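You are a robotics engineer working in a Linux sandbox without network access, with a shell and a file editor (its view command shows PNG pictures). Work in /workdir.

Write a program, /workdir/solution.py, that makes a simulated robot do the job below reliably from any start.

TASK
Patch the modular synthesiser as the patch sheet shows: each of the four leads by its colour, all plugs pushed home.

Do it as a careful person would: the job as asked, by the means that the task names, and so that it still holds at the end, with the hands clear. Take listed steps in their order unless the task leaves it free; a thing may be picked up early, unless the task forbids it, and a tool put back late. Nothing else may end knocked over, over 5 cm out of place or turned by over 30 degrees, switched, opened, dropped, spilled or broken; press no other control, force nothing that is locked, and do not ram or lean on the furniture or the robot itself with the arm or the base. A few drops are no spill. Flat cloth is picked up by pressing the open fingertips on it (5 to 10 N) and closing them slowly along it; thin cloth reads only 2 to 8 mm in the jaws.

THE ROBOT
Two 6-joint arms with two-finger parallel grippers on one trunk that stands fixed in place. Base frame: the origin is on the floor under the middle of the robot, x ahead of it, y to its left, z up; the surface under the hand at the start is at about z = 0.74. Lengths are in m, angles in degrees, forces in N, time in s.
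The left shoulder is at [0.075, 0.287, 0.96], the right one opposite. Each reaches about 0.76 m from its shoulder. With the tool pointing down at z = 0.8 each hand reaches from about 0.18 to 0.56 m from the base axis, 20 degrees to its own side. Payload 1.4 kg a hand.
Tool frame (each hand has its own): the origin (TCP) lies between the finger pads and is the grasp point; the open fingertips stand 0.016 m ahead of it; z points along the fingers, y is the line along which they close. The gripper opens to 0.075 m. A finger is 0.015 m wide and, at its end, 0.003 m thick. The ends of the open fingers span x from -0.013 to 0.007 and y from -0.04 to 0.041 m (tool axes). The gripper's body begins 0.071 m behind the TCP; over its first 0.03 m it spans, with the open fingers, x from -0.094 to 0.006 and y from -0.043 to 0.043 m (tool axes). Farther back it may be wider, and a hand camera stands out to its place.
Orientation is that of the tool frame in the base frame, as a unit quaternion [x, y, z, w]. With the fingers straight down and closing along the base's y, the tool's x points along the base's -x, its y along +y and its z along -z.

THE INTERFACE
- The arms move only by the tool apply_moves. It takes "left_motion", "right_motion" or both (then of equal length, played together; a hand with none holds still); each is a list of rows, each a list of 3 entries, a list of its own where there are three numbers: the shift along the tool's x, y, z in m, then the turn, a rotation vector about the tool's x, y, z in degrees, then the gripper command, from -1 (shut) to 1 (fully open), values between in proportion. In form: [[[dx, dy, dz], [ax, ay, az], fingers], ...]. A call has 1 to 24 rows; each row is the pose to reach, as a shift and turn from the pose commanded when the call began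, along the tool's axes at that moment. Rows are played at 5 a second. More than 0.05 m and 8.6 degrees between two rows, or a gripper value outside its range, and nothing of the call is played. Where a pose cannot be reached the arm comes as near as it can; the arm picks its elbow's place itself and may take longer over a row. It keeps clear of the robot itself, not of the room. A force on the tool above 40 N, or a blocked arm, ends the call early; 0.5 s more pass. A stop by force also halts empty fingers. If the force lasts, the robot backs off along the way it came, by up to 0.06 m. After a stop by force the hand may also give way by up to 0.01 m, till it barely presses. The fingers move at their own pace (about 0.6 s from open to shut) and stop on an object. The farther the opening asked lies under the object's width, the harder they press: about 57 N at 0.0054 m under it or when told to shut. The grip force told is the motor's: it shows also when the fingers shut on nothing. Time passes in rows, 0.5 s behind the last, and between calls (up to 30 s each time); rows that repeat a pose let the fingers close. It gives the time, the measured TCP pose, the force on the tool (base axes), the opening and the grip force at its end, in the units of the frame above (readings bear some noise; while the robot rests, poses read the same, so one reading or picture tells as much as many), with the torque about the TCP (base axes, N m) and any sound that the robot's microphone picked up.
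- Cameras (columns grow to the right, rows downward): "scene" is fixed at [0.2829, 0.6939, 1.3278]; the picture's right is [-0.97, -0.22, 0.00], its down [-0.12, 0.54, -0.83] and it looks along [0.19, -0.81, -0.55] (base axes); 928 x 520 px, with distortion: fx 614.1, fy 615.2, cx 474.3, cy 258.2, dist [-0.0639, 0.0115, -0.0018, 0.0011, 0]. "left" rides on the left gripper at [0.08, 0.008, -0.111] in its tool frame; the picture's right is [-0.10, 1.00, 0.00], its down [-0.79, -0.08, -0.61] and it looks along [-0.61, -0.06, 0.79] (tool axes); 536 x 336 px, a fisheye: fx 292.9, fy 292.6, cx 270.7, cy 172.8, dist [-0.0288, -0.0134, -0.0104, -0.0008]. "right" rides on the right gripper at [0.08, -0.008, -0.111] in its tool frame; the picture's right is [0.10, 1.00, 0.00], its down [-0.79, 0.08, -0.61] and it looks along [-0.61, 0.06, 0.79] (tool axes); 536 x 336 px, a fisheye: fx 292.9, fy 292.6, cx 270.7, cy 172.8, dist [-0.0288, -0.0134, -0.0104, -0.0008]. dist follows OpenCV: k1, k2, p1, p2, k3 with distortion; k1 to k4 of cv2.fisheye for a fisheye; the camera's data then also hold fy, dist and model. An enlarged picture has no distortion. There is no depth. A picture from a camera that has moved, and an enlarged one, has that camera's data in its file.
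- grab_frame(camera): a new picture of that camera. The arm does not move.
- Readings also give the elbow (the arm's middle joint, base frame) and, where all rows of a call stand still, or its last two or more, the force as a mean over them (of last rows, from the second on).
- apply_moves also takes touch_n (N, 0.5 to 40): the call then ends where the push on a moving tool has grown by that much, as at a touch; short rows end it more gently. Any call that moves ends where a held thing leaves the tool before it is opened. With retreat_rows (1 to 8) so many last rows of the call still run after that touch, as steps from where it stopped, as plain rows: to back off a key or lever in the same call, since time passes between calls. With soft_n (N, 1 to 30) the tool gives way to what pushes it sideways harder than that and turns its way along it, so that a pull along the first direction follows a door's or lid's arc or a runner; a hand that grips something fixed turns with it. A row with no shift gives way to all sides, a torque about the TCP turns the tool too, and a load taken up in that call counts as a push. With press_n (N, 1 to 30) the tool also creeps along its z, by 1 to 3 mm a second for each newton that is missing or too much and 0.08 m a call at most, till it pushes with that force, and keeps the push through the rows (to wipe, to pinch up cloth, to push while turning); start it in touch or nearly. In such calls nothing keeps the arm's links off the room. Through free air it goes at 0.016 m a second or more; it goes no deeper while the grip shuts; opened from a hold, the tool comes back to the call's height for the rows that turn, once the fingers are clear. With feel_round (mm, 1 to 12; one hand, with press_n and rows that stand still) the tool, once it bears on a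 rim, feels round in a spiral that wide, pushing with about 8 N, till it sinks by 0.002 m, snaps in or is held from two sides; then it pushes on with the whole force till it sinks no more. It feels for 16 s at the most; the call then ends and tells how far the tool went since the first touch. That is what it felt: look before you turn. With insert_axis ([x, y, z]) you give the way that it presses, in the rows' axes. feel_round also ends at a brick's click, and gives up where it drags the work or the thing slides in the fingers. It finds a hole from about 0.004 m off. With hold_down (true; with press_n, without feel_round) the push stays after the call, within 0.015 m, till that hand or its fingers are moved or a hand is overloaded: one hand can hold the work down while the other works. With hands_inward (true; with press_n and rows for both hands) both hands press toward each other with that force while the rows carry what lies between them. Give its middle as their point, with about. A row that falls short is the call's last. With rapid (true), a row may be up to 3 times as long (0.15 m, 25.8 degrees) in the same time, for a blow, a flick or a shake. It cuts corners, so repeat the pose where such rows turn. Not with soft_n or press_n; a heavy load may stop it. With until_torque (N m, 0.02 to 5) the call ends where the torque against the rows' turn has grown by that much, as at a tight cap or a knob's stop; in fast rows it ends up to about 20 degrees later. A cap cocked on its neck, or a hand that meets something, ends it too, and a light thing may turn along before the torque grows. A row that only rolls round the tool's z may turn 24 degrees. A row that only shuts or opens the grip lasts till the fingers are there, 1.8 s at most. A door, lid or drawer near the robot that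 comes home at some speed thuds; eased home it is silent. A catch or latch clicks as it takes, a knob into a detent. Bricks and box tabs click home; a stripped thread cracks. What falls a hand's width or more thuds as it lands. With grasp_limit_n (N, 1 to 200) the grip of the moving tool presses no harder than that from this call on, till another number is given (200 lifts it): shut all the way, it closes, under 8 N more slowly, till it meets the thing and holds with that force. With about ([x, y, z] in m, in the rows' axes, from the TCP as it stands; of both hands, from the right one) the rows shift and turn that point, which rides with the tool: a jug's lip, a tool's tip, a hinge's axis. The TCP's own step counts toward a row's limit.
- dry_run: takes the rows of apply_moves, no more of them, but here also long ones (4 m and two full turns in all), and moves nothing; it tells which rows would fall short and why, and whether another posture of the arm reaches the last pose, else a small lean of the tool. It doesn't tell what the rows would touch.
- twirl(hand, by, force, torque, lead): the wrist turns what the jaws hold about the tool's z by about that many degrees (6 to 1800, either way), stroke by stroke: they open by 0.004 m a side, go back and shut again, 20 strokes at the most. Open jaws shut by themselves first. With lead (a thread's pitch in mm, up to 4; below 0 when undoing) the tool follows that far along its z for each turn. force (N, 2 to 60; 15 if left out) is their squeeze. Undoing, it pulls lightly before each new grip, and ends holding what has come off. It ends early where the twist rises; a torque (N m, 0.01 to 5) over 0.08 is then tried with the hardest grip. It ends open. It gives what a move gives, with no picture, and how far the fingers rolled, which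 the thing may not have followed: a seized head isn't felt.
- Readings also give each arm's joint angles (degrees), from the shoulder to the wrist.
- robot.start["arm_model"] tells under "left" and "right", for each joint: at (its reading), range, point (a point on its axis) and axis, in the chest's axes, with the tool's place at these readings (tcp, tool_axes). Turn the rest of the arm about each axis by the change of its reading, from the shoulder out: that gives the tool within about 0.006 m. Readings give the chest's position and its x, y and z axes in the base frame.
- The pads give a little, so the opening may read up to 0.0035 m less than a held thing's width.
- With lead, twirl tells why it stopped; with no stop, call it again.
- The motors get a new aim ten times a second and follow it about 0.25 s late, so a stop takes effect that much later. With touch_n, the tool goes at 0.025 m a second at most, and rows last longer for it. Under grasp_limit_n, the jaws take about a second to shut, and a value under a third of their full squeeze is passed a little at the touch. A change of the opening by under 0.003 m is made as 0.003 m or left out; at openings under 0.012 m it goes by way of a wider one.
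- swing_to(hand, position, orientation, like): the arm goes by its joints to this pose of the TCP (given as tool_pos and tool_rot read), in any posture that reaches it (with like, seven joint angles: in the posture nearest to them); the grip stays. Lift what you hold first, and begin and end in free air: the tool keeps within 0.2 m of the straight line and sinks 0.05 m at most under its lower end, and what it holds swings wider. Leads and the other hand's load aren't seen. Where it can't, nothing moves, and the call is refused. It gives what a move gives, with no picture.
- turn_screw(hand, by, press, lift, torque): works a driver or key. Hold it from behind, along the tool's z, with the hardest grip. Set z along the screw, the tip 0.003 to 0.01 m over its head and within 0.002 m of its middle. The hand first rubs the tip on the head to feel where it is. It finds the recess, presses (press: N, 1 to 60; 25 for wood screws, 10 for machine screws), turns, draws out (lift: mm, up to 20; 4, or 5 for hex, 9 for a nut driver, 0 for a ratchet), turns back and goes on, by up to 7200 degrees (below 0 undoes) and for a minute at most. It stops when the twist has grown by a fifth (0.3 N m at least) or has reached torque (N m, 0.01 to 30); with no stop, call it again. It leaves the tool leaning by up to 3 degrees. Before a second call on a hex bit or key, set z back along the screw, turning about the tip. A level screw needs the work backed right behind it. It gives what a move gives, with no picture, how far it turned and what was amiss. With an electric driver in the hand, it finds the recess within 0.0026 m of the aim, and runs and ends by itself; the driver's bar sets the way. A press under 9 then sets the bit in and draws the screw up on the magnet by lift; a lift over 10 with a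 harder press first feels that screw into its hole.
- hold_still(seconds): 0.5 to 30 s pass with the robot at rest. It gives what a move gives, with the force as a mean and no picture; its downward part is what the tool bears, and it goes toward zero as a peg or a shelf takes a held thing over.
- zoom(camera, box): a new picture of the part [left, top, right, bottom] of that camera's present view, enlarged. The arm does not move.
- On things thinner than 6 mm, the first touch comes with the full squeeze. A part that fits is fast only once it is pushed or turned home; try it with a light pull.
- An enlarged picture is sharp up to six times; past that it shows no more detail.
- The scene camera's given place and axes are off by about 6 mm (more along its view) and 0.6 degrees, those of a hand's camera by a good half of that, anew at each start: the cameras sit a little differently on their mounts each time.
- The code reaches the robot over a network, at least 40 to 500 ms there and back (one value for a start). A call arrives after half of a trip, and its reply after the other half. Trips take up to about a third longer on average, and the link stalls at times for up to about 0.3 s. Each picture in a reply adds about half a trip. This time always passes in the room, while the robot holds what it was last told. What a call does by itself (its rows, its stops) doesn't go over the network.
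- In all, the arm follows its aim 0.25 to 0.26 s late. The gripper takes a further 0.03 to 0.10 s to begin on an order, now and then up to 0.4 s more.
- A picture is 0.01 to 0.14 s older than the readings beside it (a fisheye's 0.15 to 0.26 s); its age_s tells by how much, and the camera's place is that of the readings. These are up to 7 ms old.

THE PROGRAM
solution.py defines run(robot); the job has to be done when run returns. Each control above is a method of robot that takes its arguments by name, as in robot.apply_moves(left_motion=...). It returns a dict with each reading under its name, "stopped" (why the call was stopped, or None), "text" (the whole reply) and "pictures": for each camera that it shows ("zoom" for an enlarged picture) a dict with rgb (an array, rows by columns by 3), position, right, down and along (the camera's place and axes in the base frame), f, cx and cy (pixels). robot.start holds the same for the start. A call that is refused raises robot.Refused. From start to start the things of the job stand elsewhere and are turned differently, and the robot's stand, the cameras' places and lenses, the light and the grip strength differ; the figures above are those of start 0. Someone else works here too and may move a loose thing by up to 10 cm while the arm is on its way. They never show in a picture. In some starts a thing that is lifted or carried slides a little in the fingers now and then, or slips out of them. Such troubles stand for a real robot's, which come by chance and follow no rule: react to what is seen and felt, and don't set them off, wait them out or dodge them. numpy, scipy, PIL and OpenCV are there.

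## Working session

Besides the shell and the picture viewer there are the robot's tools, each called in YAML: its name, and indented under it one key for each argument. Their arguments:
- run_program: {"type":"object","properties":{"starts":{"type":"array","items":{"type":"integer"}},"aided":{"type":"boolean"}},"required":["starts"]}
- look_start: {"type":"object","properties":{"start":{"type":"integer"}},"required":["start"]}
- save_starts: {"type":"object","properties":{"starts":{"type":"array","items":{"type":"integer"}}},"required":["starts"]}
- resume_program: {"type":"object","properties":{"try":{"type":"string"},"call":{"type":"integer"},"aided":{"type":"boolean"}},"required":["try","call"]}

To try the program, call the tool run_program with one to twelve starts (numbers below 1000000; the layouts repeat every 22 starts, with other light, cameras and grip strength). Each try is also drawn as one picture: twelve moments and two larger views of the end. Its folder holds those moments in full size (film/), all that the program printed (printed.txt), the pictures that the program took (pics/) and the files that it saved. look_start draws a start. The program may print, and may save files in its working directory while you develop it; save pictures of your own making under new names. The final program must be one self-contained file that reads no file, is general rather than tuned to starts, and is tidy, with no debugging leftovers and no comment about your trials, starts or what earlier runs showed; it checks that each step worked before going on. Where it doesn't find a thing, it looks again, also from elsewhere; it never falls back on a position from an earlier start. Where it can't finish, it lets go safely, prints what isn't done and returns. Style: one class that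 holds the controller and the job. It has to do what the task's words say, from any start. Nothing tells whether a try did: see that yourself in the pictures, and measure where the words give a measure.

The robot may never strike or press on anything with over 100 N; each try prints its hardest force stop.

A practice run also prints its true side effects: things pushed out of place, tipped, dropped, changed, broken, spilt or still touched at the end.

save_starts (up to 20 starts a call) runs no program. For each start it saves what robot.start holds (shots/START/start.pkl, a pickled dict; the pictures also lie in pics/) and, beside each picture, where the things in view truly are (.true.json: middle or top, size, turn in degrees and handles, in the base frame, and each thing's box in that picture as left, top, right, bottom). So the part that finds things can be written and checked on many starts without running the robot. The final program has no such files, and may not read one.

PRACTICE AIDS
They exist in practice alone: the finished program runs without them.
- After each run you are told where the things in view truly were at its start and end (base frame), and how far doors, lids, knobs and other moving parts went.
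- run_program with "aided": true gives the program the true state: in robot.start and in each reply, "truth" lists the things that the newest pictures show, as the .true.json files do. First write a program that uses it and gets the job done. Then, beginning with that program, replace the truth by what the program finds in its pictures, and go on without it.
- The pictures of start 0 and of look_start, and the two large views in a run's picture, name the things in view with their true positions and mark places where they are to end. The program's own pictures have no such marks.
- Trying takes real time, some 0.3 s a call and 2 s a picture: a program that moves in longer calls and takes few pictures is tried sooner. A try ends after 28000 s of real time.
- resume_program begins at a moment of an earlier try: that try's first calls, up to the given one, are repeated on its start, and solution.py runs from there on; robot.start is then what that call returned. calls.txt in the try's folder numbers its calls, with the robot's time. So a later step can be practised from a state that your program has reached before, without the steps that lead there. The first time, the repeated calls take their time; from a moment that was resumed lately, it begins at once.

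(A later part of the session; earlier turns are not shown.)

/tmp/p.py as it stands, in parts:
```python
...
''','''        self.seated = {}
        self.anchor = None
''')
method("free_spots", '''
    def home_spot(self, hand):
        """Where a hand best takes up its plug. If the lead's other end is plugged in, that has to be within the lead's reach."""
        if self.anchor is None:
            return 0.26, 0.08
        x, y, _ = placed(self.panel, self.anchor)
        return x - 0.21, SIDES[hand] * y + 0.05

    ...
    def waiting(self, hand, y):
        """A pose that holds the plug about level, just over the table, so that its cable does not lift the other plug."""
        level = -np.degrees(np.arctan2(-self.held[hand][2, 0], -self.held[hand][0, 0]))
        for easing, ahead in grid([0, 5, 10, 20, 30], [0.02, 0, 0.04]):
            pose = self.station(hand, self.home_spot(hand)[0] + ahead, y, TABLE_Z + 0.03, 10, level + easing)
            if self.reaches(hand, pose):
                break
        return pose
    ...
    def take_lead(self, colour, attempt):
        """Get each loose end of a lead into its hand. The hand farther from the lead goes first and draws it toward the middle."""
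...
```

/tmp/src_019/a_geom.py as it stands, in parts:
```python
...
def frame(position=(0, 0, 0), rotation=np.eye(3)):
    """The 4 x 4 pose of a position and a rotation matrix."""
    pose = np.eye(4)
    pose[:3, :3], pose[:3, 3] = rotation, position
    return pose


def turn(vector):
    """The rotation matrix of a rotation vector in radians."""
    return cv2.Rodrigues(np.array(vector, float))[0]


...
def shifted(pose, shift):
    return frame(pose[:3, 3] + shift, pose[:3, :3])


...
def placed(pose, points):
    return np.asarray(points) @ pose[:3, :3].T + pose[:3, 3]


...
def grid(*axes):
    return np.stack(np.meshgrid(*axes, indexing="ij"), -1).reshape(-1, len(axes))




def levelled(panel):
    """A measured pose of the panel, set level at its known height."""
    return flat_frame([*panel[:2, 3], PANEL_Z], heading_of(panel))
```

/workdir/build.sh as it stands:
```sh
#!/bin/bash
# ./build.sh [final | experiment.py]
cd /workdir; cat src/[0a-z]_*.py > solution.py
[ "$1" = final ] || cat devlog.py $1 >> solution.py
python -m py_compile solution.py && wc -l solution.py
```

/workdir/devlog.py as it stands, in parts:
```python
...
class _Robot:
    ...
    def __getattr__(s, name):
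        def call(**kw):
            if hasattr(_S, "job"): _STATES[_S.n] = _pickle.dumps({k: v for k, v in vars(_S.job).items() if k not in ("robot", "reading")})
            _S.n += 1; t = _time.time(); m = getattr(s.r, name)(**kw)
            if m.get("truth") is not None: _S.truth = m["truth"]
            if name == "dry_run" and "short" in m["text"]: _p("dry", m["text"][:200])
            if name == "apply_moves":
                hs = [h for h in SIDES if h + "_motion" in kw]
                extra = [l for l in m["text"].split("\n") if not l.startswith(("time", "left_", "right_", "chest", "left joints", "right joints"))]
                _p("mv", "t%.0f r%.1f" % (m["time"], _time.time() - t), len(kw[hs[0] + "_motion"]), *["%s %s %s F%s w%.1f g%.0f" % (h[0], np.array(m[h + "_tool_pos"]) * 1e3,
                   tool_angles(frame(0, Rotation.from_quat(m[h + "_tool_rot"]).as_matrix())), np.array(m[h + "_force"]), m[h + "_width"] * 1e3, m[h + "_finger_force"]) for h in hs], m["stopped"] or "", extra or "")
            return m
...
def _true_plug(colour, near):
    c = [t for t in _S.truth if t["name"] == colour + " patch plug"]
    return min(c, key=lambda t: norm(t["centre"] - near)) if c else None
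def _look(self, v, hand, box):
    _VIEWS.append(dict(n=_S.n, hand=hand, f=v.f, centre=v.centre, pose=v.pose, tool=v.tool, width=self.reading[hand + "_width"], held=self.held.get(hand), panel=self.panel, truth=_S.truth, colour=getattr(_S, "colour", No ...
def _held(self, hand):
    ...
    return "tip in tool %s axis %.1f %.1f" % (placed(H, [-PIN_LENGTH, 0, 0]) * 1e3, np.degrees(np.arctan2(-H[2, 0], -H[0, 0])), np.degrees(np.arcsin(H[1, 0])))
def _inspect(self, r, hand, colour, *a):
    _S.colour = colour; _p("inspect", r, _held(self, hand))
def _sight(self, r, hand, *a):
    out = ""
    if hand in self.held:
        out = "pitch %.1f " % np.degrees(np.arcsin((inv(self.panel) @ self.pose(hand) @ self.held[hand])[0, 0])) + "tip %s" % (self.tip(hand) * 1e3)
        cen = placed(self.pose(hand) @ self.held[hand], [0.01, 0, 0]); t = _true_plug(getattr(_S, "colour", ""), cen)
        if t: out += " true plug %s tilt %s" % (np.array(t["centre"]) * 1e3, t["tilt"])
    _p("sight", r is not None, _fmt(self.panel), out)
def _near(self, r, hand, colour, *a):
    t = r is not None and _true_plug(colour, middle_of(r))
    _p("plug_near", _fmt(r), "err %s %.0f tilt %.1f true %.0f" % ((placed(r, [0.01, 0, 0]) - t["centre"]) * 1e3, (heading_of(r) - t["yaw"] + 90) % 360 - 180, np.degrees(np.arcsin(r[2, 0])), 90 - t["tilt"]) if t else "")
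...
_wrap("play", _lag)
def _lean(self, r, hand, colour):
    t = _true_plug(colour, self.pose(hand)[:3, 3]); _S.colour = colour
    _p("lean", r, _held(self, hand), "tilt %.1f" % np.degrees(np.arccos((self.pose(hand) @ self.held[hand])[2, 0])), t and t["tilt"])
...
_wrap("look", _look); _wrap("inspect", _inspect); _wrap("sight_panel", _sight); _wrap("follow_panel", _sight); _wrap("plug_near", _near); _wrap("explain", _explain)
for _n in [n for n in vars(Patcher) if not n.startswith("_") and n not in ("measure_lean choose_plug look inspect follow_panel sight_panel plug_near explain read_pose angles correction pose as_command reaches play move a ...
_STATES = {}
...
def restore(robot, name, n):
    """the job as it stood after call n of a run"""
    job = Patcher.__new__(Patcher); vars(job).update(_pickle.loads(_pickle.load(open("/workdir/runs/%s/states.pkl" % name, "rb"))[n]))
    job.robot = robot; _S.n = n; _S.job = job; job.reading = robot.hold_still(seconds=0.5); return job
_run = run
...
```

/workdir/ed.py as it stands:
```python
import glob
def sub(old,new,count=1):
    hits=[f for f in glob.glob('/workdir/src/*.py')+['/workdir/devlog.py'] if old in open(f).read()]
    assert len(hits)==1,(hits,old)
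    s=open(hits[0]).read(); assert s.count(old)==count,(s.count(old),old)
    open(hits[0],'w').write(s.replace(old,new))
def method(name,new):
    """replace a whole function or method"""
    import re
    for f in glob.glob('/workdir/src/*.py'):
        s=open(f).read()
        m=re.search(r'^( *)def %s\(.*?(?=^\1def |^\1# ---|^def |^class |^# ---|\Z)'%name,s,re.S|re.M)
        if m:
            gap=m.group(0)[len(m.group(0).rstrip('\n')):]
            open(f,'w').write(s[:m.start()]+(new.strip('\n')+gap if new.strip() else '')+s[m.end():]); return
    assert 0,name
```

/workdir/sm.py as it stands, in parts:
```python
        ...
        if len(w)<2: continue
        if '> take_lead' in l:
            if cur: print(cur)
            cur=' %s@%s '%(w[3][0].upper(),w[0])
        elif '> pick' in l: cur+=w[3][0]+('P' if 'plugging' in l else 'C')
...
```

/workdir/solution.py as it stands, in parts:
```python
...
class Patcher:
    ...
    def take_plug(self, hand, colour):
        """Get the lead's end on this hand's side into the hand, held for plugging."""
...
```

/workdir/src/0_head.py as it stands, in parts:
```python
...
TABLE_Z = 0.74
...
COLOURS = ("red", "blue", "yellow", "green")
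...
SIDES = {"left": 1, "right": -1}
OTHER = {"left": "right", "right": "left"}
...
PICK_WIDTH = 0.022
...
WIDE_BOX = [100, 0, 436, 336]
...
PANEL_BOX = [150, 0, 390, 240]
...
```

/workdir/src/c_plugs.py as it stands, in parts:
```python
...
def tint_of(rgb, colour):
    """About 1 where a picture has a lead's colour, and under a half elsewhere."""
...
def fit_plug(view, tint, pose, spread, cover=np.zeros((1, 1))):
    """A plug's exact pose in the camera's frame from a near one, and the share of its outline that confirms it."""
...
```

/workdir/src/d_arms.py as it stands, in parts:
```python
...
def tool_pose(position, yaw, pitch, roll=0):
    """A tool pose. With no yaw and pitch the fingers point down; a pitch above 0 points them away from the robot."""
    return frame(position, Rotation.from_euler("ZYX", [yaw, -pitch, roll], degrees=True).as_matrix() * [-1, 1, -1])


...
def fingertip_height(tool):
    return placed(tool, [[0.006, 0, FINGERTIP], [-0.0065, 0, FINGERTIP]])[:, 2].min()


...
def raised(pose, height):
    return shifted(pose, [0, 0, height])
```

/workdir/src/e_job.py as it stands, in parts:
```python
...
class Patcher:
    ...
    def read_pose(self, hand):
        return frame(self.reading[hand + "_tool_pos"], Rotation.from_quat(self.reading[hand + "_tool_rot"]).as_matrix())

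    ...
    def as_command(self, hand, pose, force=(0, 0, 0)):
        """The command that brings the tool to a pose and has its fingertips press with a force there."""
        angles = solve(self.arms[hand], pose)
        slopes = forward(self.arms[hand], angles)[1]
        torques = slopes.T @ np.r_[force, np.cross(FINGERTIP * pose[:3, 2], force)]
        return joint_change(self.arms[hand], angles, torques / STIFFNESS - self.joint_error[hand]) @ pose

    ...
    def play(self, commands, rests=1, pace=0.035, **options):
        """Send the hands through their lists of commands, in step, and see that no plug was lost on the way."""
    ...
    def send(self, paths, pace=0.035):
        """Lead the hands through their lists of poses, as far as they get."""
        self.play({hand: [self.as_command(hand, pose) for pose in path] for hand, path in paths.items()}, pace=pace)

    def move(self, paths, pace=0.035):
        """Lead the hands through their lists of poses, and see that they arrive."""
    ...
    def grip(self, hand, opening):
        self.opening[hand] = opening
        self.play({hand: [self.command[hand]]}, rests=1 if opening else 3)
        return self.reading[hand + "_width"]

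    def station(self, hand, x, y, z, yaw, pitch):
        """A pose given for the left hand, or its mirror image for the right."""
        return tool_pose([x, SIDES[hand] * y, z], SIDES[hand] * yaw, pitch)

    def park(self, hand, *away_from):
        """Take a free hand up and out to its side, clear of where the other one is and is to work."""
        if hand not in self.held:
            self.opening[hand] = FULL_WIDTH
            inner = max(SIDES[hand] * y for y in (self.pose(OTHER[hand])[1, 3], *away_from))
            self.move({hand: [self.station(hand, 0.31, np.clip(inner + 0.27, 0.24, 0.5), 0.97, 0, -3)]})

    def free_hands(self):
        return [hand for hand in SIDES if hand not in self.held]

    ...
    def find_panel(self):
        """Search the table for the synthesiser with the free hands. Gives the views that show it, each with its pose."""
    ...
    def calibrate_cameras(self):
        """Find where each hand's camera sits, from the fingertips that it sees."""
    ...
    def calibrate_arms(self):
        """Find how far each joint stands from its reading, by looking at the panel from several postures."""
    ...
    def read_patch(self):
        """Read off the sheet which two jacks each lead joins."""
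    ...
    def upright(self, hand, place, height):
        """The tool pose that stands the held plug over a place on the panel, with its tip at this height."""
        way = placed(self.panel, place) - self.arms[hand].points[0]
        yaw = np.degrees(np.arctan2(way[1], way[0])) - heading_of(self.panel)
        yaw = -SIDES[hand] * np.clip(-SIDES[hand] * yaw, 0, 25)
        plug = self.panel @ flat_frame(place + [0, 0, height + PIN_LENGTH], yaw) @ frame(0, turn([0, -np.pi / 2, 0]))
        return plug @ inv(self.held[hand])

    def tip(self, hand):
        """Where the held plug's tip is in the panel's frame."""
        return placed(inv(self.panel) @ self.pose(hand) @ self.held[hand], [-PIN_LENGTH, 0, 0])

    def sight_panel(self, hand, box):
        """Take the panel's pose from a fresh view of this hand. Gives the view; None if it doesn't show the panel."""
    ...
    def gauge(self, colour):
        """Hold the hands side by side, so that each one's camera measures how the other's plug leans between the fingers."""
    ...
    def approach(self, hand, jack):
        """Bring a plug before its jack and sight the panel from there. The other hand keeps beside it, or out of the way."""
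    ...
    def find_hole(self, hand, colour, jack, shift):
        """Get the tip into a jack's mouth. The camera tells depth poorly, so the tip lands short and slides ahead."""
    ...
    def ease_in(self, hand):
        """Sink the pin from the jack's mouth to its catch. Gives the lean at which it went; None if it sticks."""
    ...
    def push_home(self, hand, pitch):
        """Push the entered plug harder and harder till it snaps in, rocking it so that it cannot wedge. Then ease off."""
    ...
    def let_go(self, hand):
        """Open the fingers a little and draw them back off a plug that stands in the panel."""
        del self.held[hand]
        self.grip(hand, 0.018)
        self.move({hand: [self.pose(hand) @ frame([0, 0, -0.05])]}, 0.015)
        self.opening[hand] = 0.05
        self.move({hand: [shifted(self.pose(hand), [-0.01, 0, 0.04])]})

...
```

View /workdir/view/m.png

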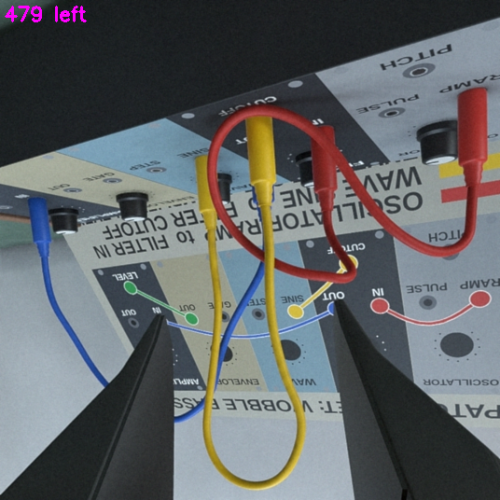

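```bash
cd /workdir && sed -i '/^method("lift_lead"/,$d' /tmp/p.py && cat >> /tmp/p.py <<'E'
method("lift_lead", '''
    def lift_lead(self, colour):
        """Raise the held plugs from the table and bring them before their jacks."""
        middle = np.mean([self.pose(hand)[1, 3] for hand in self.held] + [placed(self.panel, jack)[1] for jack in self.patch[colour].values()])
        self.move({hand: [raised(self.pose(hand), max(0.83 - self.pose(hand)[2, 3], 0)), tool_pose([0.35, middle + side * 0.08, 0.87], 0, 10)]
                   for hand, side in SIDES.items()}, 0.025)
''')
method("seat", '''
    def draw_out(self, hand):
        """Pull a plug that has not snapped in out of its jack. False if it sits fast there after all."""
        self.send({hand: [raised(self.pose(hand), 0.025)]}, 0.006)
        if self.tip(hand)[2] < 0:
            self.play({hand: [self.as_command(hand, raised(self.pose(hand), 0.01), [0, 0, 8])] * 3}, pace=0.01)
        self.play({hand: [self.read_pose(hand)]})
        return self.tip(hand)[2] > -0.002

    def seat(self, hand, colour, jack):
        """Steer the held plug into a jack and push it home. If it wedges, draw it out, measure it again and begin anew."""
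        self.snapped = False
        for back in (0, 0.003, 0, 0.006, 0, 0.003):
            self.approach(hand, jack)
            pitch = self.ease_in(hand) if self.find_hole(hand, colour, jack, [-back, 0, 0]) else None
            if self.snapped or pitch is not None and self.push_home(hand, pitch) or not self.draw_out(hand):
                return
            self.move({hand: [self.upright(hand, self.tip(hand) * [1, 1, 0], 0.02), self.upright(hand, np.array([-0.08, jack[1], 0]), 0.03)]}, 0.025)
            self.gauge(colour)
        raise RuntimeError("a plug does not go into its jack")
''')
method("gap_under", '''
    def gap_under(self, hand, colour, jack):
        """How far the plug in a jack is seen to stand off the panel."""
        view = self.sight_panel(hand, PANEL_BOX) or self.sight_panel(hand, WIDE_BOX)
        if view is None:
            return 0
        guess = inv(view.pose) @ self.panel @ frame(jack, turn([0, -np.pi / 2, 0]))
        pose, share = fit_plug(view, tint_of(view.rgb, colour), guess, [0.005, 0.0005, 0.0003, 1e-4, 0.01, 0.03])
        return (inv(self.panel) @ view.pose @ pose)[2, 3] if share > 0.5 else 0

    def release(self, hand, colour, jack):
        """Let go of a plug that stands in its jack and look whether it is home. If it isn't, take it again and push."""
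        held = self.held[hand]
        for pushes_left in (2, 1, 0):
            grasp = self.pose(hand)
            self.let_go(hand)
            if self.gap_under(hand, colour, jack) < 0.0025:
                break
            if not pushes_left:
                self.proud.add((colour, hand))
                break
            self.opening[hand] = 0.02
            self.move({hand: [grasp @ frame([0, 0, -0.05]), grasp]}, 0.012)
            self.held[hand], self.snapped = held, False
            self.grip(hand, 0)
            self.push_home(hand, 0)
        self.move({hand: [shifted(self.pose(hand), [-0.04, SIDES[hand] * 0.04, 0.01])]})
''')
method("plug_in", '''
    def plug_in(self, colour):
        """Plug in the held ends of a lead, the one for the back row first."""
        jacks = self.patch[colour]
        self.lift_lead(colour)
        self.gauge(colour)
        for hand in sorted(self.held, key=lambda hand: -jacks[hand][0]):
            self.seat(hand, colour, jacks[hand])
            self.seated[colour, hand] = jacks[hand]
            self.release(hand, colour, jacks[hand])
        self.panel = levelled(self.panel)
''')
method("lay_down", '''
    def lay_down(self):
        """After a mishap: put whatever the hands hold back on the table and raise them, as far as they get."""
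        self.panel = levelled(self.panel)
        self.command = {hand: self.read_pose(hand) for hand in SIDES}
        poses = {hand: self.pose(hand) for hand in SIDES}
        paths = {hand: [raised(poses[hand], TABLE_Z + 0.006 - fingertip_height(poses[hand]))] for hand in self.held}
        if any(poses[hand][2, 3] > TABLE_Z + 0.06 for hand in self.held):
            for hand, pose in poses.items():
                goal = self.waiting(hand, SIDES[hand] * pose[1, 3]) if hand in self.held else self.station(hand, 0.31, 0.4, 0.97, 0, -3)
                paths[hand] = [raised(pose, 0.03), raised(goal, max(0.86 - goal[2, 3], 0)), raised(goal, -0.012)]
        self.opening.update({hand: self.reading[hand + "_width"] for hand in self.free_hands()})
        holders = list(self.held)
        self.held.clear()
        self.send(paths, 0.02)
        self.opening.update({hand: max(self.opening[hand], PICK_WIDTH) for hand in SIDES})
        self.play({hand: [self.read_pose(hand)] for hand in holders}, rests=2)
        self.send({hand: [raised(self.pose(hand), max(0.9 - self.pose(hand)[2, 3], 0))] for hand in SIDES}, 0.015)
''')
method("patch_lead", '''
    def loose_ends(self, colour):
        return [hand for hand in SIDES if (colour, hand) not in self.seated]

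    def patch_lead(self, colour):
        """Plug in both ends of a lead. After a mishap, lay it down and begin again in another way."""
        self.colour = colour
        for attempt in range(6):
            if not self.loose_ends(colour):
                return
            try:
                self.take_lead(colour, attempt)
                self.plug_in(colour)
            except (RuntimeError, self.robot.Refused) as trouble:
                print(f"The {colour} lead has to be taken up again: {trouble}.")
                self.lay_down()

    def check_plugs(self):
        """Look over the panel, and count a plug as loose again if no view shows it in its jack."""
        sightings = self.find_panel()
        for (colour, hand), jack in list(self.seated.items()):
            barrel = jack + grid([0], [0], np.linspace(0.003, 0.023, 11))
            if len(sightings) == 2 and all(tinted_share(view, placed(pose, barrel), colour) < 0.1 for view, pose in sightings):
                del self.seated[colour, hand]

    def report(self):
        for colour in COLOURS:
            if self.loose_ends(colour):
                print(f"Not done: the {colour} lead has {len(self.loose_ends(colour))} of its plugs still loose.")
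        for colour, _ in self.proud:
            print(f"Not done: a {colour} plug does not look pushed home.")
''')
method("run", '''
    def run(self):
        """Do the job. Leads that use the front row go last, as their plugs would stand in the way of the back row."""
        try:
            self.calibrate_cameras()
            self.calibrate_arms()
            self.read_patch()
            for _ in range(2):
                for colour in sorted(COLOURS, key=lambda colour: -min(jack[0] for jack in self.patch[colour].values())):
                    self.patch_lead(colour)
                self.check_plugs()
                if not any(map(self.loose_ends, COLOURS)):
                    break
            for hand in SIDES:
                self.park(hand)
        except (RuntimeError, self.robot.Refused) as trouble:
            print(f"Stopping: {trouble}.")
        self.report()
''')
E
PYTHONPATH=. python /tmp/p.py && PYTHONPATH=. python - <<'E'
from ed import *
import re
sub("        self.anchor = None\n","        self.proud = set()\n        self.colour = None\n")
sub('''        if self.anchor is None:
            return 0.26, 0.08
        x, y, _ = placed(self.panel, self.anchor)
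''','''        if (self.colour, OTHER[hand]) not in self.seated:
            return 0.26, 0.08
        x, y, _ = placed(self.panel, self.seated[self.colour, OTHER[hand]])
''')
s=open('/workdir/src/e_job.py').read()
# the lead in hand becomes state
names="survey plug_near inspect pick shut_on regrip choose_plug untangle take_plug take_lead gauge measure_lean lift_lead aim find_hole seat gap_under release plug_in".split()
parts=re.split(r'(?=^    def )',s,flags=re.M); out=[]
for p in parts:
    n=re.match(r'    def (\w+)',p); n=n and n.group(1)
    for k in names:
        p=re.sub(r'(\b%s\((?:self, )?(?:\w+, )?)colour, '%k,r'\1',p)
        p=re.sub(r'(\b%s\((?:self, )?(?:\w+)?)(?:, )?colour\)'%k,r'\1)',p)
    p=p.replace('(self, )','(self)')
    if n in names:
        head,rest=p.split('\n',1)
        doc=re.match(r'\s*""".*?"""\n',rest,re.S); doc=doc.group(0) if doc else ''
        body=re.sub(r'(?<![.\w])colour\b','self.colour',rest[len(doc):])
        p=head+'\n'+doc+body
    out.append(p)
open('/workdir/src/e_job.py','w').write(''.join(out))
E
grep -n "colour" src/e_job.py | cut -c1-170 | head -70; tail -5 src/e_job.py
```

```text
29:        self.colour = None
250:                    self.patch = {colour: dict(zip(SIDES, sorted((JACKS[name] for name in names), key=lambda jack: -jack[1])))
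251:                                  for colour, names in patch.items()}
259:        taken += [placed(self.panel, jack + [0, 0, BARREL_LENGTH / 2]) for (lead, _), jack in self.seated.items() if lead == self.colour]
267:                for plug in lying_plugs(views[-1], self.colour, 0.74):
276:            raise RuntimeError(f"a {self.colour} plug is not to be seen on the table")
281:        plugs = [other for other in lying_plugs(self.look(hand, box), self.colour, 0.62) if norm(middle_of(other) - middle_of(plug)) < 0.035]
287:        pose, share = fit_plug(view, tint_of(view.rgb, self.colour), view.tool @ self.held[hand], [0.004, 0.0006, 0.0003, 1e-4, 0.006, 0.03])
292:        return all(tinted_share(view, fingers if lead == self.colour else plug_area(pose), lead) < 0.05 for lead in COLOURS)
354:        if (self.colour, OTHER[hand]) not in self.seated:
356:        x, y, _ = placed(self.panel, self.seated[self.colour, OTHER[hand]])
457:        clutter = clutter_map(views, self.colour)
475:        raise RuntimeError(f"no hand got hold of a {self.colour} plug")
496:        raise RuntimeError(f"the {hand} hand got no hold of a {self.colour} plug")
518:        entries = entries_of(self.find_panel(), self.colour)
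520:            if (self.colour, OTHER[hand]) in self.seated:
527:        if by_foot or attempt % 2 or any(touches_others(view, self.colour, self.panel) for view in views):
532:        self.take_plug(OTHER[first], self.colour)
566:        middle = placed(self.panel, np.mean(list(self.patch[self.colour].values()), 0))[1]
571:        raise RuntimeError(f"a {self.colour} plug does not sit right in the fingers")
579:        held = fit_held_plug(view, self.colour, inv(view.pose) @ self.pose(hand), self.held[hand])
586:        middle = np.mean([self.pose(hand)[1, 3] for hand in self.held] + [placed(self.panel, jack)[1] for jack in self.patch[self.colour].values()])
705:        pose, share = fit_plug(view, tint_of(view.rgb, self.colour), guess, [0.005, 0.0005, 0.0003, 1e-4, 0.01, 0.03])
717:                self.proud.add((self.colour, hand))
728:        jacks = self.patch[self.colour]
733:            self.seated[self.colour, hand] = jacks[hand]
755:    def loose_ends(self, colour):
756:        return [hand for hand in SIDES if (colour, hand) not in self.seated]
758:    def patch_lead(self, colour):
760:        self.colour = colour
762:            if not self.loose_ends(colour):
768:                print(f"The {colour} lead has to be taken up again: {trouble}.")
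774:        for (colour, hand), jack in list(self.seated.items()):
776:            if len(sightings) == 2 and all(tinted_share(view, placed(pose, barrel), colour) < 0.1 for view, pose in sightings):
777:                del self.seated[colour, hand]
780:        for colour in COLOURS:
781:            if self.loose_ends(colour):
782:                print(f"Not done: the {colour} lead has {len(self.loose_ends(colour))} of its plugs still loose.")
783:        for colour, _ in self.proud:
784:            print(f"Not done: a {colour} plug does not look pushed home.")
793:                for colour in sorted(COLOURS, key=lambda colour: -min(jack[0] for jack in self.patch[colour].values())):
794:                    self.patch_lead(colour)
        self.report()


def run(robot):
    Patcher(robot).run()
```

```bash
cd /workdir && PYTHONPATH=. python - <<'E'
from ed import *
sub("self.take_plug(OTHER[first], self.colour)","self.take_plug(OTHER[first])")
s=open('devlog.py').read()
s=s.replace('getattr(_S, "colour", None)','self.colour').replace('getattr(_S, "colour", "")','self.colour')
s=s.replace('''def _inspect(self, r, hand, colour, *a):
    _S.colour = colour; _p''','''def _inspect(self, r, hand, *a):
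    _p''')
s=s.replace('''def _near(self, r, hand, colour, *a):
    t = r is not None and _true_plug(colour,''','''def _near(self, r, hand, *a):
    t = r is not None and _true_plug(self.colour,''')
s=s.replace('''def _lean(self, r, hand, colour):
    t = _true_plug(colour, self.pose(hand)[:3, 3]); _S.colour = colour''','''def _lean(self, r, hand):
    t = _true_plug(self.colour, self.pose(hand)[:3, 3])''')
s=s.replace('t["name"] == colour + " patch plug"','t["name"] == str(colour) + " patch plug"')
s=s.replace('"measure_lean choose_plug','"send home_spot loose_ends report measure_lean choose_plug')
s=s.replace('            _S.n += 1;','            assert _S.n < 1500\n            _S.n += 1;')
s=s.replace('''    job.robot = robot;''','''    vars(job).setdefault("proud", set()); vars(job).setdefault("colour", None)
    job.robot = robot;''')
open('devlog.py','w').write(s)
s=open('sm.py').read()
s=s.replace('''        if '> take_lead' in l:
            if cur: print(cur)
            cur=' %s@%s '%(w[3][0].upper(),w[0])''','''        if '> patch_lead' in l: col=w[3][0].upper()
        elif '> take_lead' in l:
            if cur: print(cur)
            cur=' %s@%s '%(col,w[0])
        elif '> draw_aside' in l: cur+='d '
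        elif '< draw_out False' in l: cur+=' FAST ' ''')
open('sm.py','w').write(s)
E
./build.sh && python -m pyflakes solution.py 2>/dev/null | head
```

```text
1611 solution.py
```

run_program:
  starts: [133,128,139,129,134,145]
  aided: true

```text
start 133: the program ran to its end; ended at 808 s after 587 calls; force stops 0; side effects: ms blue lead a on the floor; picture: runs/026_start133/film.png
truly, at the start (base frame, m): red synthesiser lead middle [0.458, 0.053, 0.743]; red patch plug middle [0.364, 0.055, 0.745], turned -78.0 degrees; red patch plug middle [0.374, 0.012, 0.745], turned -78.0 degrees; yellow synthesiser lead middle [0.352, -0.289, 0.743]; yellow patch plug middle [0.286, -0.221, 0.745], turned -122.0 degrees; yellow patch plug middle [0.263, -0.259, 0.745], turned -122.0 degrees; green synthesiser lead middle [0.399, 0.166, 0.743]; green patch plug middle [0.311, 0.199, 0.745], turned -97.0 degrees; green patch plug middle [0.306, 0.155, 0.745], turned -97.0 degrees; blue synthesiser lead middle [0.432, -0.147, 0.743]; blue patch plug middle [0.339, -0.134, 0.745], turned -85.0 degrees; blue patch plug middle [0.343, -0.178, 0.745], turned -85.0 degrees; oscillator knob middle [0.54, 0.062, 0.805], turned to 0.0 degrees (shut -135.0, open 135.0); filter knob middle [0.547, 0.003, 0.805], turned to 0.0 degrees (shut -135.0, open 135.0); wave knob middle [0.553, -0.057, 0.805], turned to 0.0 degrees (shut -135.0, open 135.0); envelope knob middle [0.56, -0.117, 0.805], turned to 0.0 degrees (shut -135.0, open 135.0)
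truly, at the end (base frame, m): red synthesiser lead middle [0.498, 0.015, 0.892]; red patch plug middle [0.48, 0.059, 0.808], turned -123.0 degrees; red patch plug middle [0.495, 0.001, 0.808], turned -123.0 degrees; yellow synthesiser lead middle [0.353, -0.289, 0.743]; yellow patch plug middle [0.297, -0.208, 0.745], turned -133.0 degrees; yellow patch plug middle [0.263, -0.258, 0.745], turned -124.0 degrees; green synthesiser lead middle [0.401, 0.174, 0.743]; green patch plug middle [0.311, 0.199, 0.745], turned -93.0 degrees; green patch plug middle [0.309, 0.156, 0.745], turned -92.0 degrees; blue synthesiser lead middle [0.095, -0.182, 0.044]; blue patch plug middle [0.2, -0.191, 0.008], turned 103.0 degrees; blue patch plug middle [0.14, -0.129, 0.053], turned 92.0 degrees; oscillator knob middle [0.517, 0.053, 0.805], turned to 0.0 degrees (shut -135.0, open 135.0); wave knob middle [0.546, -0.063, 0.805], turned to 0.0 degrees (shut -135.0, open 135.0); filter knob middle [0.531, -0.005, 0.805], turned to 0.0 degrees (shut -135.0, open 135.0); modular synthesiser middle [0.525, -0.069, 0.77], turned -76.0 degrees
truly, parts that move: oscillator knob turns from -135 (shut) to 135 (open) degrees: 0 at the start, 0 to 0 on the way, 0 at the end; filter knob turns from -135 (shut) to 135 (open) degrees: 0 at the start, 0 to 0 on the way, 0 at the end; wave knob turns from -135 (shut) to 135 (open) degrees: 0 at the start, 0 to 0 on the way, 0 at the end; envelope knob turns from -135 (shut) to 135 (open) degrees: 0 at the start, 0 to 0 on the way, 0 at the end; amplifier knob turns from -135 (shut) to 135 (open) degrees: 0 at the start, 0 to 0 on the way, 0 at the end
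The blue lead has to be taken up again: the left hand did not get where it was sent.
The blue lead has to be taken up again: the left hand did not get where it was sent.
The blue lead has to be taken up again: a blue plug is not to be seen on the table.
The blue lead has to be taken up again: the left hand got no hold of a blue plug.
The blue lead has to be taken up again: a blue plug is not to be seen on the table.
Stopping: 1.0026666666666668 is not a number from -1 to 1.
Not done: the blue lead has 2 of its plugs still loose.
Not done: the yellow lead has 2 of its plugs still loose.
Not done: the green lead has 2 of its plugs still loose.
calls 587 real 1368

start 128: the program ran to its end; ended at 1081 s after 858 calls; force stops 0; side effects: none; picture: runs/026_start128/film.png
truly, at the start (base frame, m): red synthesiser lead middle [0.47, 0.147, 0.742]; red patch plug middle [0.381, 0.118, 0.745], turned -59.0 degrees; red patch plug middle [0.404, 0.079, 0.746], turned -57.0 degrees; yellow synthesiser lead middle [0.347, -0.202, 0.743]; yellow patch plug middle [0.255, -0.18, 0.745], turned -90.0 degrees; yellow patch plug middle [0.255, -0.224, 0.745], turned -90.0 degrees; green synthesiser lead middle [0.447, 0.202, 0.745]; green patch plug middle [0.389, 0.276, 0.745], turned -126.0 degrees; green patch plug middle [0.353, 0.228, 0.745], turned -118.0 degrees; blue synthesiser lead middle [0.429, -0.127, 0.743]; blue patch plug middle [0.354, -0.072, 0.745], turned -113.0 degrees; blue patch plug middle [0.337, -0.112, 0.745], turned -113.0 degrees; amplifier knob middle [0.543, -0.127, 0.805], turned to 0.0 degrees (shut -135.0, open 135.0); envelope knob middle [0.542, -0.067, 0.805], turned to 0.0 degrees (shut -135.0, open 135.0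); wave knob middle [0.541, -0.007, 0.805], turned to 0.0 degrees (shut -135.0, open 135.0); modular synthesiser middle [0.519, -0.007, 0.77], turned -89.0 degrees
truly, at the end (base frame, m): red synthesiser lead middle [0.49, 0.058, 0.877]; red patch plug middle [0.462, 0.112, 0.808], turned -118.0 degrees; red patch plug middle [0.474, 0.052, 0.808], turned -170.0 degrees; yellow synthesiser lead middle [0.478, 0.026, 0.895]; yellow patch plug middle [0.444, 0.032, 0.808], turned -80.0 degrees; yellow patch plug middle [0.485, -0.007, 0.808], turned -34.0 degrees; green synthesiser lead middle [0.491, -0.123, 0.899]; green patch plug middle [0.502, -0.095, 0.808], turned -87.0 degrees; green patch plug middle [0.478, -0.145, 0.808], turned -72.0 degrees; blue synthesiser lead middle [0.506, -0.058, 0.872]; blue patch plug middle [0.479, 0.023, 0.808], turned -168.0 degrees; blue patch plug middle [0.508, -0.124, 0.808], turned -137.0 degrees; oscillator knob middle [0.498, 0.103, 0.805], turned to -0.0 degrees (shut -135.0, open 135.0); amplifier knob middle [0.544, -0.133, 0.805], turned to 0.0 degrees (shut -135.0, open 135.0); envelope knob middle [0.532, -0.074, 0.805], turned to -0.0 degrees (shut -135.0, open 135.0); filter knob middle [0.51, 0.044, 0.805], turned to -0.0 degrees (shut -135.0, open 135.0)
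truly, parts that move: amplifier knob turns from -135 (shut) to 135 (open) degrees: 0 at the start, 0 to 0 on the way, 0 at the end; envelope knob turns from -135 (shut) to 135 (open) degrees: 0 at the start, 0 to 0 on the way, -0 at the end; wave knob turns from -135 (shut) to 135 (open) degrees: 0 at the start, 0 to 0 on the way, 0 at the end; oscillator knob turns from -135 (shut) to 135 (open) degrees: 0 at the start, 0 to 0 on the way, -0 at the end; filter knob turns from -135 (shut) to 135 (open) degrees: 0 at the start, 0 to 0 on the way, -0 at the end
The yellow lead has to be taken up again: the left hand got no hold of a yellow plug.
calls 858 real 2220

start 139: the program ran to its end; ended at 1285 s after 1140 calls; force stops 0; side effects: none; picture: runs/026_start139/film.png
truly, at the start (base frame, m): red synthesiser lead middle [0.381, 0.129, 0.743]; red patch plug middle [0.32, 0.199, 0.745], turned -126.0 degrees; red patch plug middle [0.293, 0.165, 0.745], turned -126.0 degrees; yellow synthesiser lead middle [0.453, -0.031, 0.743]; yellow patch plug middle [0.357, -0.047, 0.745], turned -61.0 degrees; yellow patch plug middle [0.408, -0.128, 0.745], turned -40.0 degrees; green synthesiser lead middle [0.484, 0.203, 0.743]; green patch plug middle [0.419, 0.27, 0.745], turned -122.0 degrees; green patch plug middle [0.396, 0.233, 0.745], turned -122.0 degrees; blue synthesiser lead middle [0.469, 0.007, 0.744]; blue patch plug middle [0.412, 0.076, 0.745], turned -125.0 degrees; blue patch plug middle [0.377, 0.044, 0.746], turned -121.0 degrees; oscillator knob middle [0.583, 0.19, 0.805], turned to 0.0 degrees (shut -135.0, open 135.0); filter knob middle [0.582, 0.13, 0.805], turned to 0.0 degrees (shut -135.0, open 135.0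); wave knob middle [0.582, 0.07, 0.805], turned to 0.0 degrees (shut -135.0, open 135.0); modular synthesiser middle [0.559, 0.07, 0.771], turned -91.0 degrees
truly, at the end (base frame, m): red synthesiser lead middle [0.53, 0.181, 0.893]; red patch plug middle [0.514, 0.194, 0.808], turned -78.0 degrees; red patch plug middle [0.521, 0.135, 0.808], turned -2.0 degrees; yellow synthesiser lead middle [0.492, 0.132, 0.832]; yellow patch plug middle [0.49, 0.116, 0.808], turned 10.0 degrees; yellow patch plug middle [0.528, 0.075, 0.808], turned 134.0 degrees; green synthesiser lead middle [0.48, -0.033, 0.85]; green patch plug middle [0.512, -0.063, 0.808], turned 5.0 degrees; green patch plug middle [0.539, -0.014, 0.808], turned -176.0 degrees; blue synthesiser lead middle [0.563, 0.03, 0.859]; blue patch plug middle [0.525, 0.105, 0.808], turned -162.0 degrees; blue patch plug middle [0.543, -0.044, 0.808], turned -95.0 degrees; oscillator knob middle [0.55, 0.183, 0.805], turned to 0.0 degrees (shut -135.0, open 135.0); filter knob middle [0.557, 0.124, 0.805], turned to 0.0 degrees (shut -135.0, open 135.0); wave knob middle [0.564, 0.064, 0.805], turned to -0.0 degrees (shut -135.0, open 135.0); modular synthesiser middle [0.542, 0.062, 0.77], turned -83.0 degrees
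truly, parts that move: oscillator knob turns from -135 (shut) to 135 (open) degrees: 0 at the start, 0 to 0 on the way, 0 at the end; filter knob turns from -135 (shut) to 135 (open) degrees: 0 at the start, 0 to 0 on the way, 0 at the end; wave knob turns from -135 (shut) to 135 (open) degrees: 0 at the start, 0 to 0 on the way, -0 at the end; amplifier knob turns from -135 (shut) to 135 (open) degrees: 0 at the start, 0 to 0 on the way, 0 at the end; envelope knob turns from -135 (shut) to 135 (open) degrees: 0 at the start, 0 to 0 on the way, 0 at the end
The red lead has to be taken up again: a red plug is not to be seen on the table.
The yellow lead has to be taken up again: a plug does not go into its jack.
calls 1140 real 3411

start 129: the program ran to its end; ended at 233 s after 216 calls; force stops 0; side effects: ms red lead a is still touched; ms red lead is still touched; ms blue lead is still touched; picture: runs/026_start129/film.png
truly, at the start (base frame, m): red synthesiser lead middle [0.428, -0.061, 0.743]; red patch plug middle [0.335, -0.074, 0.745], turned -69.0 degrees; red patch plug middle [0.351, -0.115, 0.746], turned -69.0 degrees; yellow synthesiser lead middle [0.337, -0.23, 0.743]; yellow patch plug middle [0.249, -0.262, 0.745], turned -56.0 degrees; yellow patch plug middle [0.273, -0.299, 0.745], turned -57.0 degrees; green synthesiser lead middle [0.339, 0.062, 0.743]; green patch plug middle [0.279, 0.135, 0.745], turned -126.0 degrees; green patch plug middle [0.253, 0.099, 0.745], turned -126.0 degrees; blue synthesiser lead middle [0.338, -0.133, 0.743]; blue patch plug middle [0.245, -0.135, 0.745], turned -75.0 degrees; blue patch plug middle [0.256, -0.178, 0.745], turned -75.0 degrees; amplifier knob middle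 [0.539, -0.243, 0.805], turned to -0.0 degrees (shut -135.0, open 135.0); envelope knob middle [0.542, -0.183, 0.805], turned to -0.0 degrees (shut -135.0, open 135.0); wave knob middle [0.545, -0.123, 0.805], turned to -0.0 degrees (shut -135.0, open 135.0); modular synthesiser middle [0.523, -0.122, 0.77], turned -93.0 degrees
truly, at the end (base frame, m): red synthesiser lead middle [0.25, -0.155, 0.756]; red patch plug middle [0.265, -0.103, 0.745], turned -125.0 degrees; red patch plug middle [0.192, -0.097, 0.703], turned -150.0 degrees; yellow synthesiser lead middle [0.337, -0.23, 0.743]; yellow patch plug middle [0.249, -0.262, 0.745], turned -56.0 degrees; yellow patch plug middle [0.273, -0.299, 0.745], turned -57.0 degrees; green synthesiser lead middle [0.341, 0.065, 0.743]; green patch plug middle [0.279, 0.135, 0.745], turned -126.0 degrees; green patch plug middle [0.27, 0.119, 0.745], turned -141.0 degrees; blue synthesiser lead middle [0.337, -0.135, 0.743]; blue patch plug middle [0.243, -0.14, 0.746], turned -78.0 degrees; blue patch plug middle [0.256, -0.178, 0.745], turned -75.0 degrees; modular synthesiser middle [0.523, -0.122, 0.77], turned -93.0 degrees; wave knob middle [0.545, -0.123, 0.805], turned to -0.0 degrees (shut -135.0, open 135.0); envelope knob middle [0.542, -0.183, 0.805], turned to -0.0 degrees (shut -135.0, open 135.0); filter knob middle [0.548, -0.063, 0.805], turned to -0.0 degrees (shut -135.0, open 135.0)
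truly, parts that move: amplifier knob turns from -135 (shut) to 135 (open) degrees: -0 at the start, -0 to -0 on the way, -0 at the end; envelope knob turns from -135 (shut) to 135 (open) degrees: -0 at the start, -0 to -0 on the way, -0 at the end; wave knob turns from -135 (shut) to 135 (open) degrees: -0 at the start, -0 to -0 on the way, -0 at the end; filter knob turns from -135 (shut) to 135 (open) degrees: -0 at the start, -0 to -0 on the way, -0 at the end; oscillator knob turns from -135 (shut) to 135 (open) degrees: -0 at the start, -0 to -0 on the way, -0 at the end
The red lead has to be taken up again: a red plug is not to be seen on the table.
Stopping: 1.0026666666666668 is not a number from -1 to 1.
Not done: the red lead has 2 of its plugs still loose.
Not done: the blue lead has 2 of its plugs still loose.
Not done: the yellow lead has 2 of its plugs still loose.
Not done: the green lead has 2 of its plugs still loose.
calls 216 real 401

start 134: the program ran to its end; ended at 847 s after 774 calls; force stops 0; side effects: none; picture: runs/026_start134/film.png
truly, at the start (base frame, m): red synthesiser lead middle [0.389, 0.161, 0.744]; red patch plug middle [0.31, 0.114, 0.746], turned -45.0 degrees; red patch plug middle [0.329, 0.09, 0.745], turned -54.0 degrees; yellow synthesiser lead middle [0.39, -0.243, 0.743]; yellow patch plug middle [0.302, -0.276, 0.745], turned -56.0 degrees; yellow patch plug middle [0.327, -0.313, 0.745], turned -56.0 degrees; green synthesiser lead middle [0.368, 0.192, 0.744]; green patch plug middle [0.287, 0.238, 0.745], turned -105.0 degrees; green patch plug middle [0.274, 0.2, 0.745], turned -108.0 degrees; blue synthesiser lead middle [0.351, 0.058, 0.743]; blue patch plug middle [0.257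, 0.055, 0.745], turned -75.0 degrees; blue patch plug middle [0.268, 0.013, 0.745], turned -75.0 degrees; oscillator knob middle [0.552, 0.098, 0.805], turned to -0.0 degrees (shut -135.0, open 135.0); amplifier knob middle [0.554, -0.142, 0.805], turned to -0.0 degrees (shut -135.0, open 135.0); envelope knob middle [0.553, -0.082, 0.805], turned to -0.0 degrees (shut -135.0, open 135.0); filter knob middle [0.553, 0.038, 0.805], turned to -0.0 degrees (shut -135.0, open 135.0)
truly, at the end (base frame, m): red synthesiser lead middle [0.535, 0.083, 0.896]; red patch plug middle [0.518, 0.113, 0.808], turned -131.0 degrees; red patch plug middle [0.519, 0.053, 0.808], turned -46.0 degrees; yellow synthesiser lead middle [0.503, 0.017, 0.9]; yellow patch plug middle [0.486, 0.038, 0.808], turned -91.0 degrees; yellow patch plug middle [0.519, -0.007, 0.808], turned -43.0 degrees; green synthesiser lead middle [0.501, -0.107, 0.896]; green patch plug middle [0.487, -0.142, 0.808], turned 174.0 degrees; green patch plug middle [0.519, -0.097, 0.808], turned 63.0 degrees; blue synthesiser lead middle [0.54, -0.05, 0.886]; blue patch plug middle [0.519, 0.023, 0.808], turned -135.0 degrees; blue patch plug middle [0.52, -0.127, 0.808], turned -26.0 degrees; amplifier knob middle [0.554, -0.142, 0.805], turned to 0.0 degrees (shut -135.0, open 135.0); oscillator knob middle [0.552, 0.098, 0.805], turned to 0.0 degrees (shut -135.0, open 135.0); envelope knob middle [0.553, -0.082, 0.805], turned to 0.0 degrees (shut -135.0, open 135.0); filter knob middle [0.553, 0.038, 0.805], turned to 0.0 degrees (shut -135.0, open 135.0)
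truly, parts that move: oscillator knob turns from -135 (shut) to 135 (open) degrees: -0 at the start, -0 to -0 on the way, 0 at the end; amplifier knob turns from -135 (shut) to 135 (open) degrees: -0 at the start, -0 to -0 on the way, 0 at the end; envelope knob turns from -135 (shut) to 135 (open) degrees: -0 at the start, -0 to -0 on the way, 0 at the end; filter knob turns from -135 (shut) to 135 (open) degrees: -0 at the start, -0 to -0 on the way, 0 at the end; wave knob turns from -135 (shut) to 135 (open) degrees: -0 at the start, -0 to -0 on the way, 0 at the end
The green lead has to be taken up again: the left hand got no hold of a green plug.
calls 774 real 1653

start 145: the program ran to its end; ended at 2041 s after 1500 calls; force stops 0; side effects: ms red lead a on the floor; ms red lead b on the floor; ms blue lead a on the floor; ms blue lead b on the floor; ms green lead a is still touched; ms green lead b is still touched; picture: runs/026_start145/film.png
truly, at the start (base frame, m): red synthesiser lead middle [0.456, 0.112, 0.743]; red patch plug middle [0.366, 0.14, 0.745], turned -94.0 degrees; red patch plug middle [0.363, 0.096, 0.745], turned -94.0 degrees; yellow synthesiser lead middle [0.514, -0.3, 0.743]; yellow patch plug middle [0.42, -0.3, 0.745], turned -77.0 degrees; yellow patch plug middle [0.43, -0.342, 0.745], turned -77.0 degrees; green synthesiser lead middle [0.484, 0.191, 0.742]; green patch plug middle [0.428, 0.235, 0.745], turned -104.0 degrees; green patch plug middle [0.417, 0.192, 0.745], turned -104.0 degrees; blue synthesiser lead middle [0.463, -0.117, 0.743]; blue patch plug middle [0.372, -0.096, 0.745], turned -90.0 degrees; blue patch plug middle [0.372, -0.14, 0.745], turned -90.0 degrees; amplifier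 knob middle [0.571, -0.083, 0.805], turned to -0.0 degrees (shut -135.0, open 135.0); oscillator knob middle [0.571, 0.157, 0.805], turned to -0.0 degrees (shut -135.0, open 135.0); filter knob middle [0.571, 0.097, 0.805], turned to -0.0 degrees (shut -135.0, open 135.0); wave knob middle [0.571, 0.037, 0.805], turned to -0.0 degrees (shut -135.0, open 135.0)
truly, at the end (base frame, m): red synthesiser lead middle [0.187, 0.237, 0.011]; red patch plug middle [0.183, 0.127, 0.007], turned -150.0 degrees; red patch plug middle [0.129, 0.25, 0.005], turned -136.0 degrees; yellow synthesiser lead middle [0.522, 0.088, 0.899]; yellow patch plug middle [0.508, 0.112, 0.808], turned -109.0 degrees; yellow patch plug middle [0.534, 0.062, 0.808], turned -94.0 degrees; green synthesiser lead middle [0.492, -0.087, 0.893]; green patch plug middle [0.427, -0.153, 0.857], turned -50.0 degrees; green patch plug middle [0.519, -0.026, 0.814], turned -11.0 degrees; blue synthesiser lead middle [0.265, 0.473, 0.005]; blue patch plug middle [0.278, 0.441, 0.005], turned -140.0 degrees; blue patch plug middle [0.352, 0.435, 0.006], turned 15.0 degrees; envelope knob middle [0.556, -0.018, 0.805], turned to -0.0 degrees (shut -135.0, open 135.0); amplifier knob middle [0.546, -0.077, 0.805], turned to -0.0 degrees (shut -135.0, open 135.0); wave knob middle [0.565, 0.042, 0.805], turned to -0.0 degrees (shut -135.0, open 135.0); modular synthesiser middle [0.543, 0.045, 0.77], turned -99.0 degrees
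truly, parts that move: amplifier knob turns from -135 (shut) to 135 (open) degrees: -0 at the start, -0 to -0 on the way, -0 at the end; oscillator knob turns from -135 (shut) to 135 (open) degrees: -0 at the start, -0 to -0 on the way, -0 at the end; filter knob turns from -135 (shut) to 135 (open) degrees: -0 at the start, -0 to -0 on the way, -0 at the end; wave knob turns from -135 (shut) to 135 (open) degrees: -0 at the start, -0 to -0 on the way, -0 at the end; envelope knob turns from -135 (shut) to 135 (open) degrees: 0 at the start, 0 to 0 on the way, -0 at the end
The red lead has to be taken up again: a red plug is not to be seen on the table.
The red lead has to be taken up again: a red plug is not to be seen on the table.
The red lead has to be taken up again: a red plug is not to be seen on the table.
The red lead has to be taken up again: a red plug is not to be seen on the table.
The red lead has to be taken up again: a red plug is not to be seen on the table.
The red lead has to be taken up again: a red plug is not to be seen on the table.
The blue lead has to be taken up again: a blue plug is not to be seen on the table.
The blue lead has to be taken up again: a blue plug is not to be seen on the table.
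The blue lead has to be taken up again: a blue plug is not to be seen on the table.
The blue lead has to be taken up again: a blue plug is not to be seen on the table.
The blue lead has to be taken up again: a blue plug is not to be seen on the table.
The blue lead has to be taken up again: a blue plug is not to be seen on the table.
FAILED AssertionError()
calls 1500 real 4084
```

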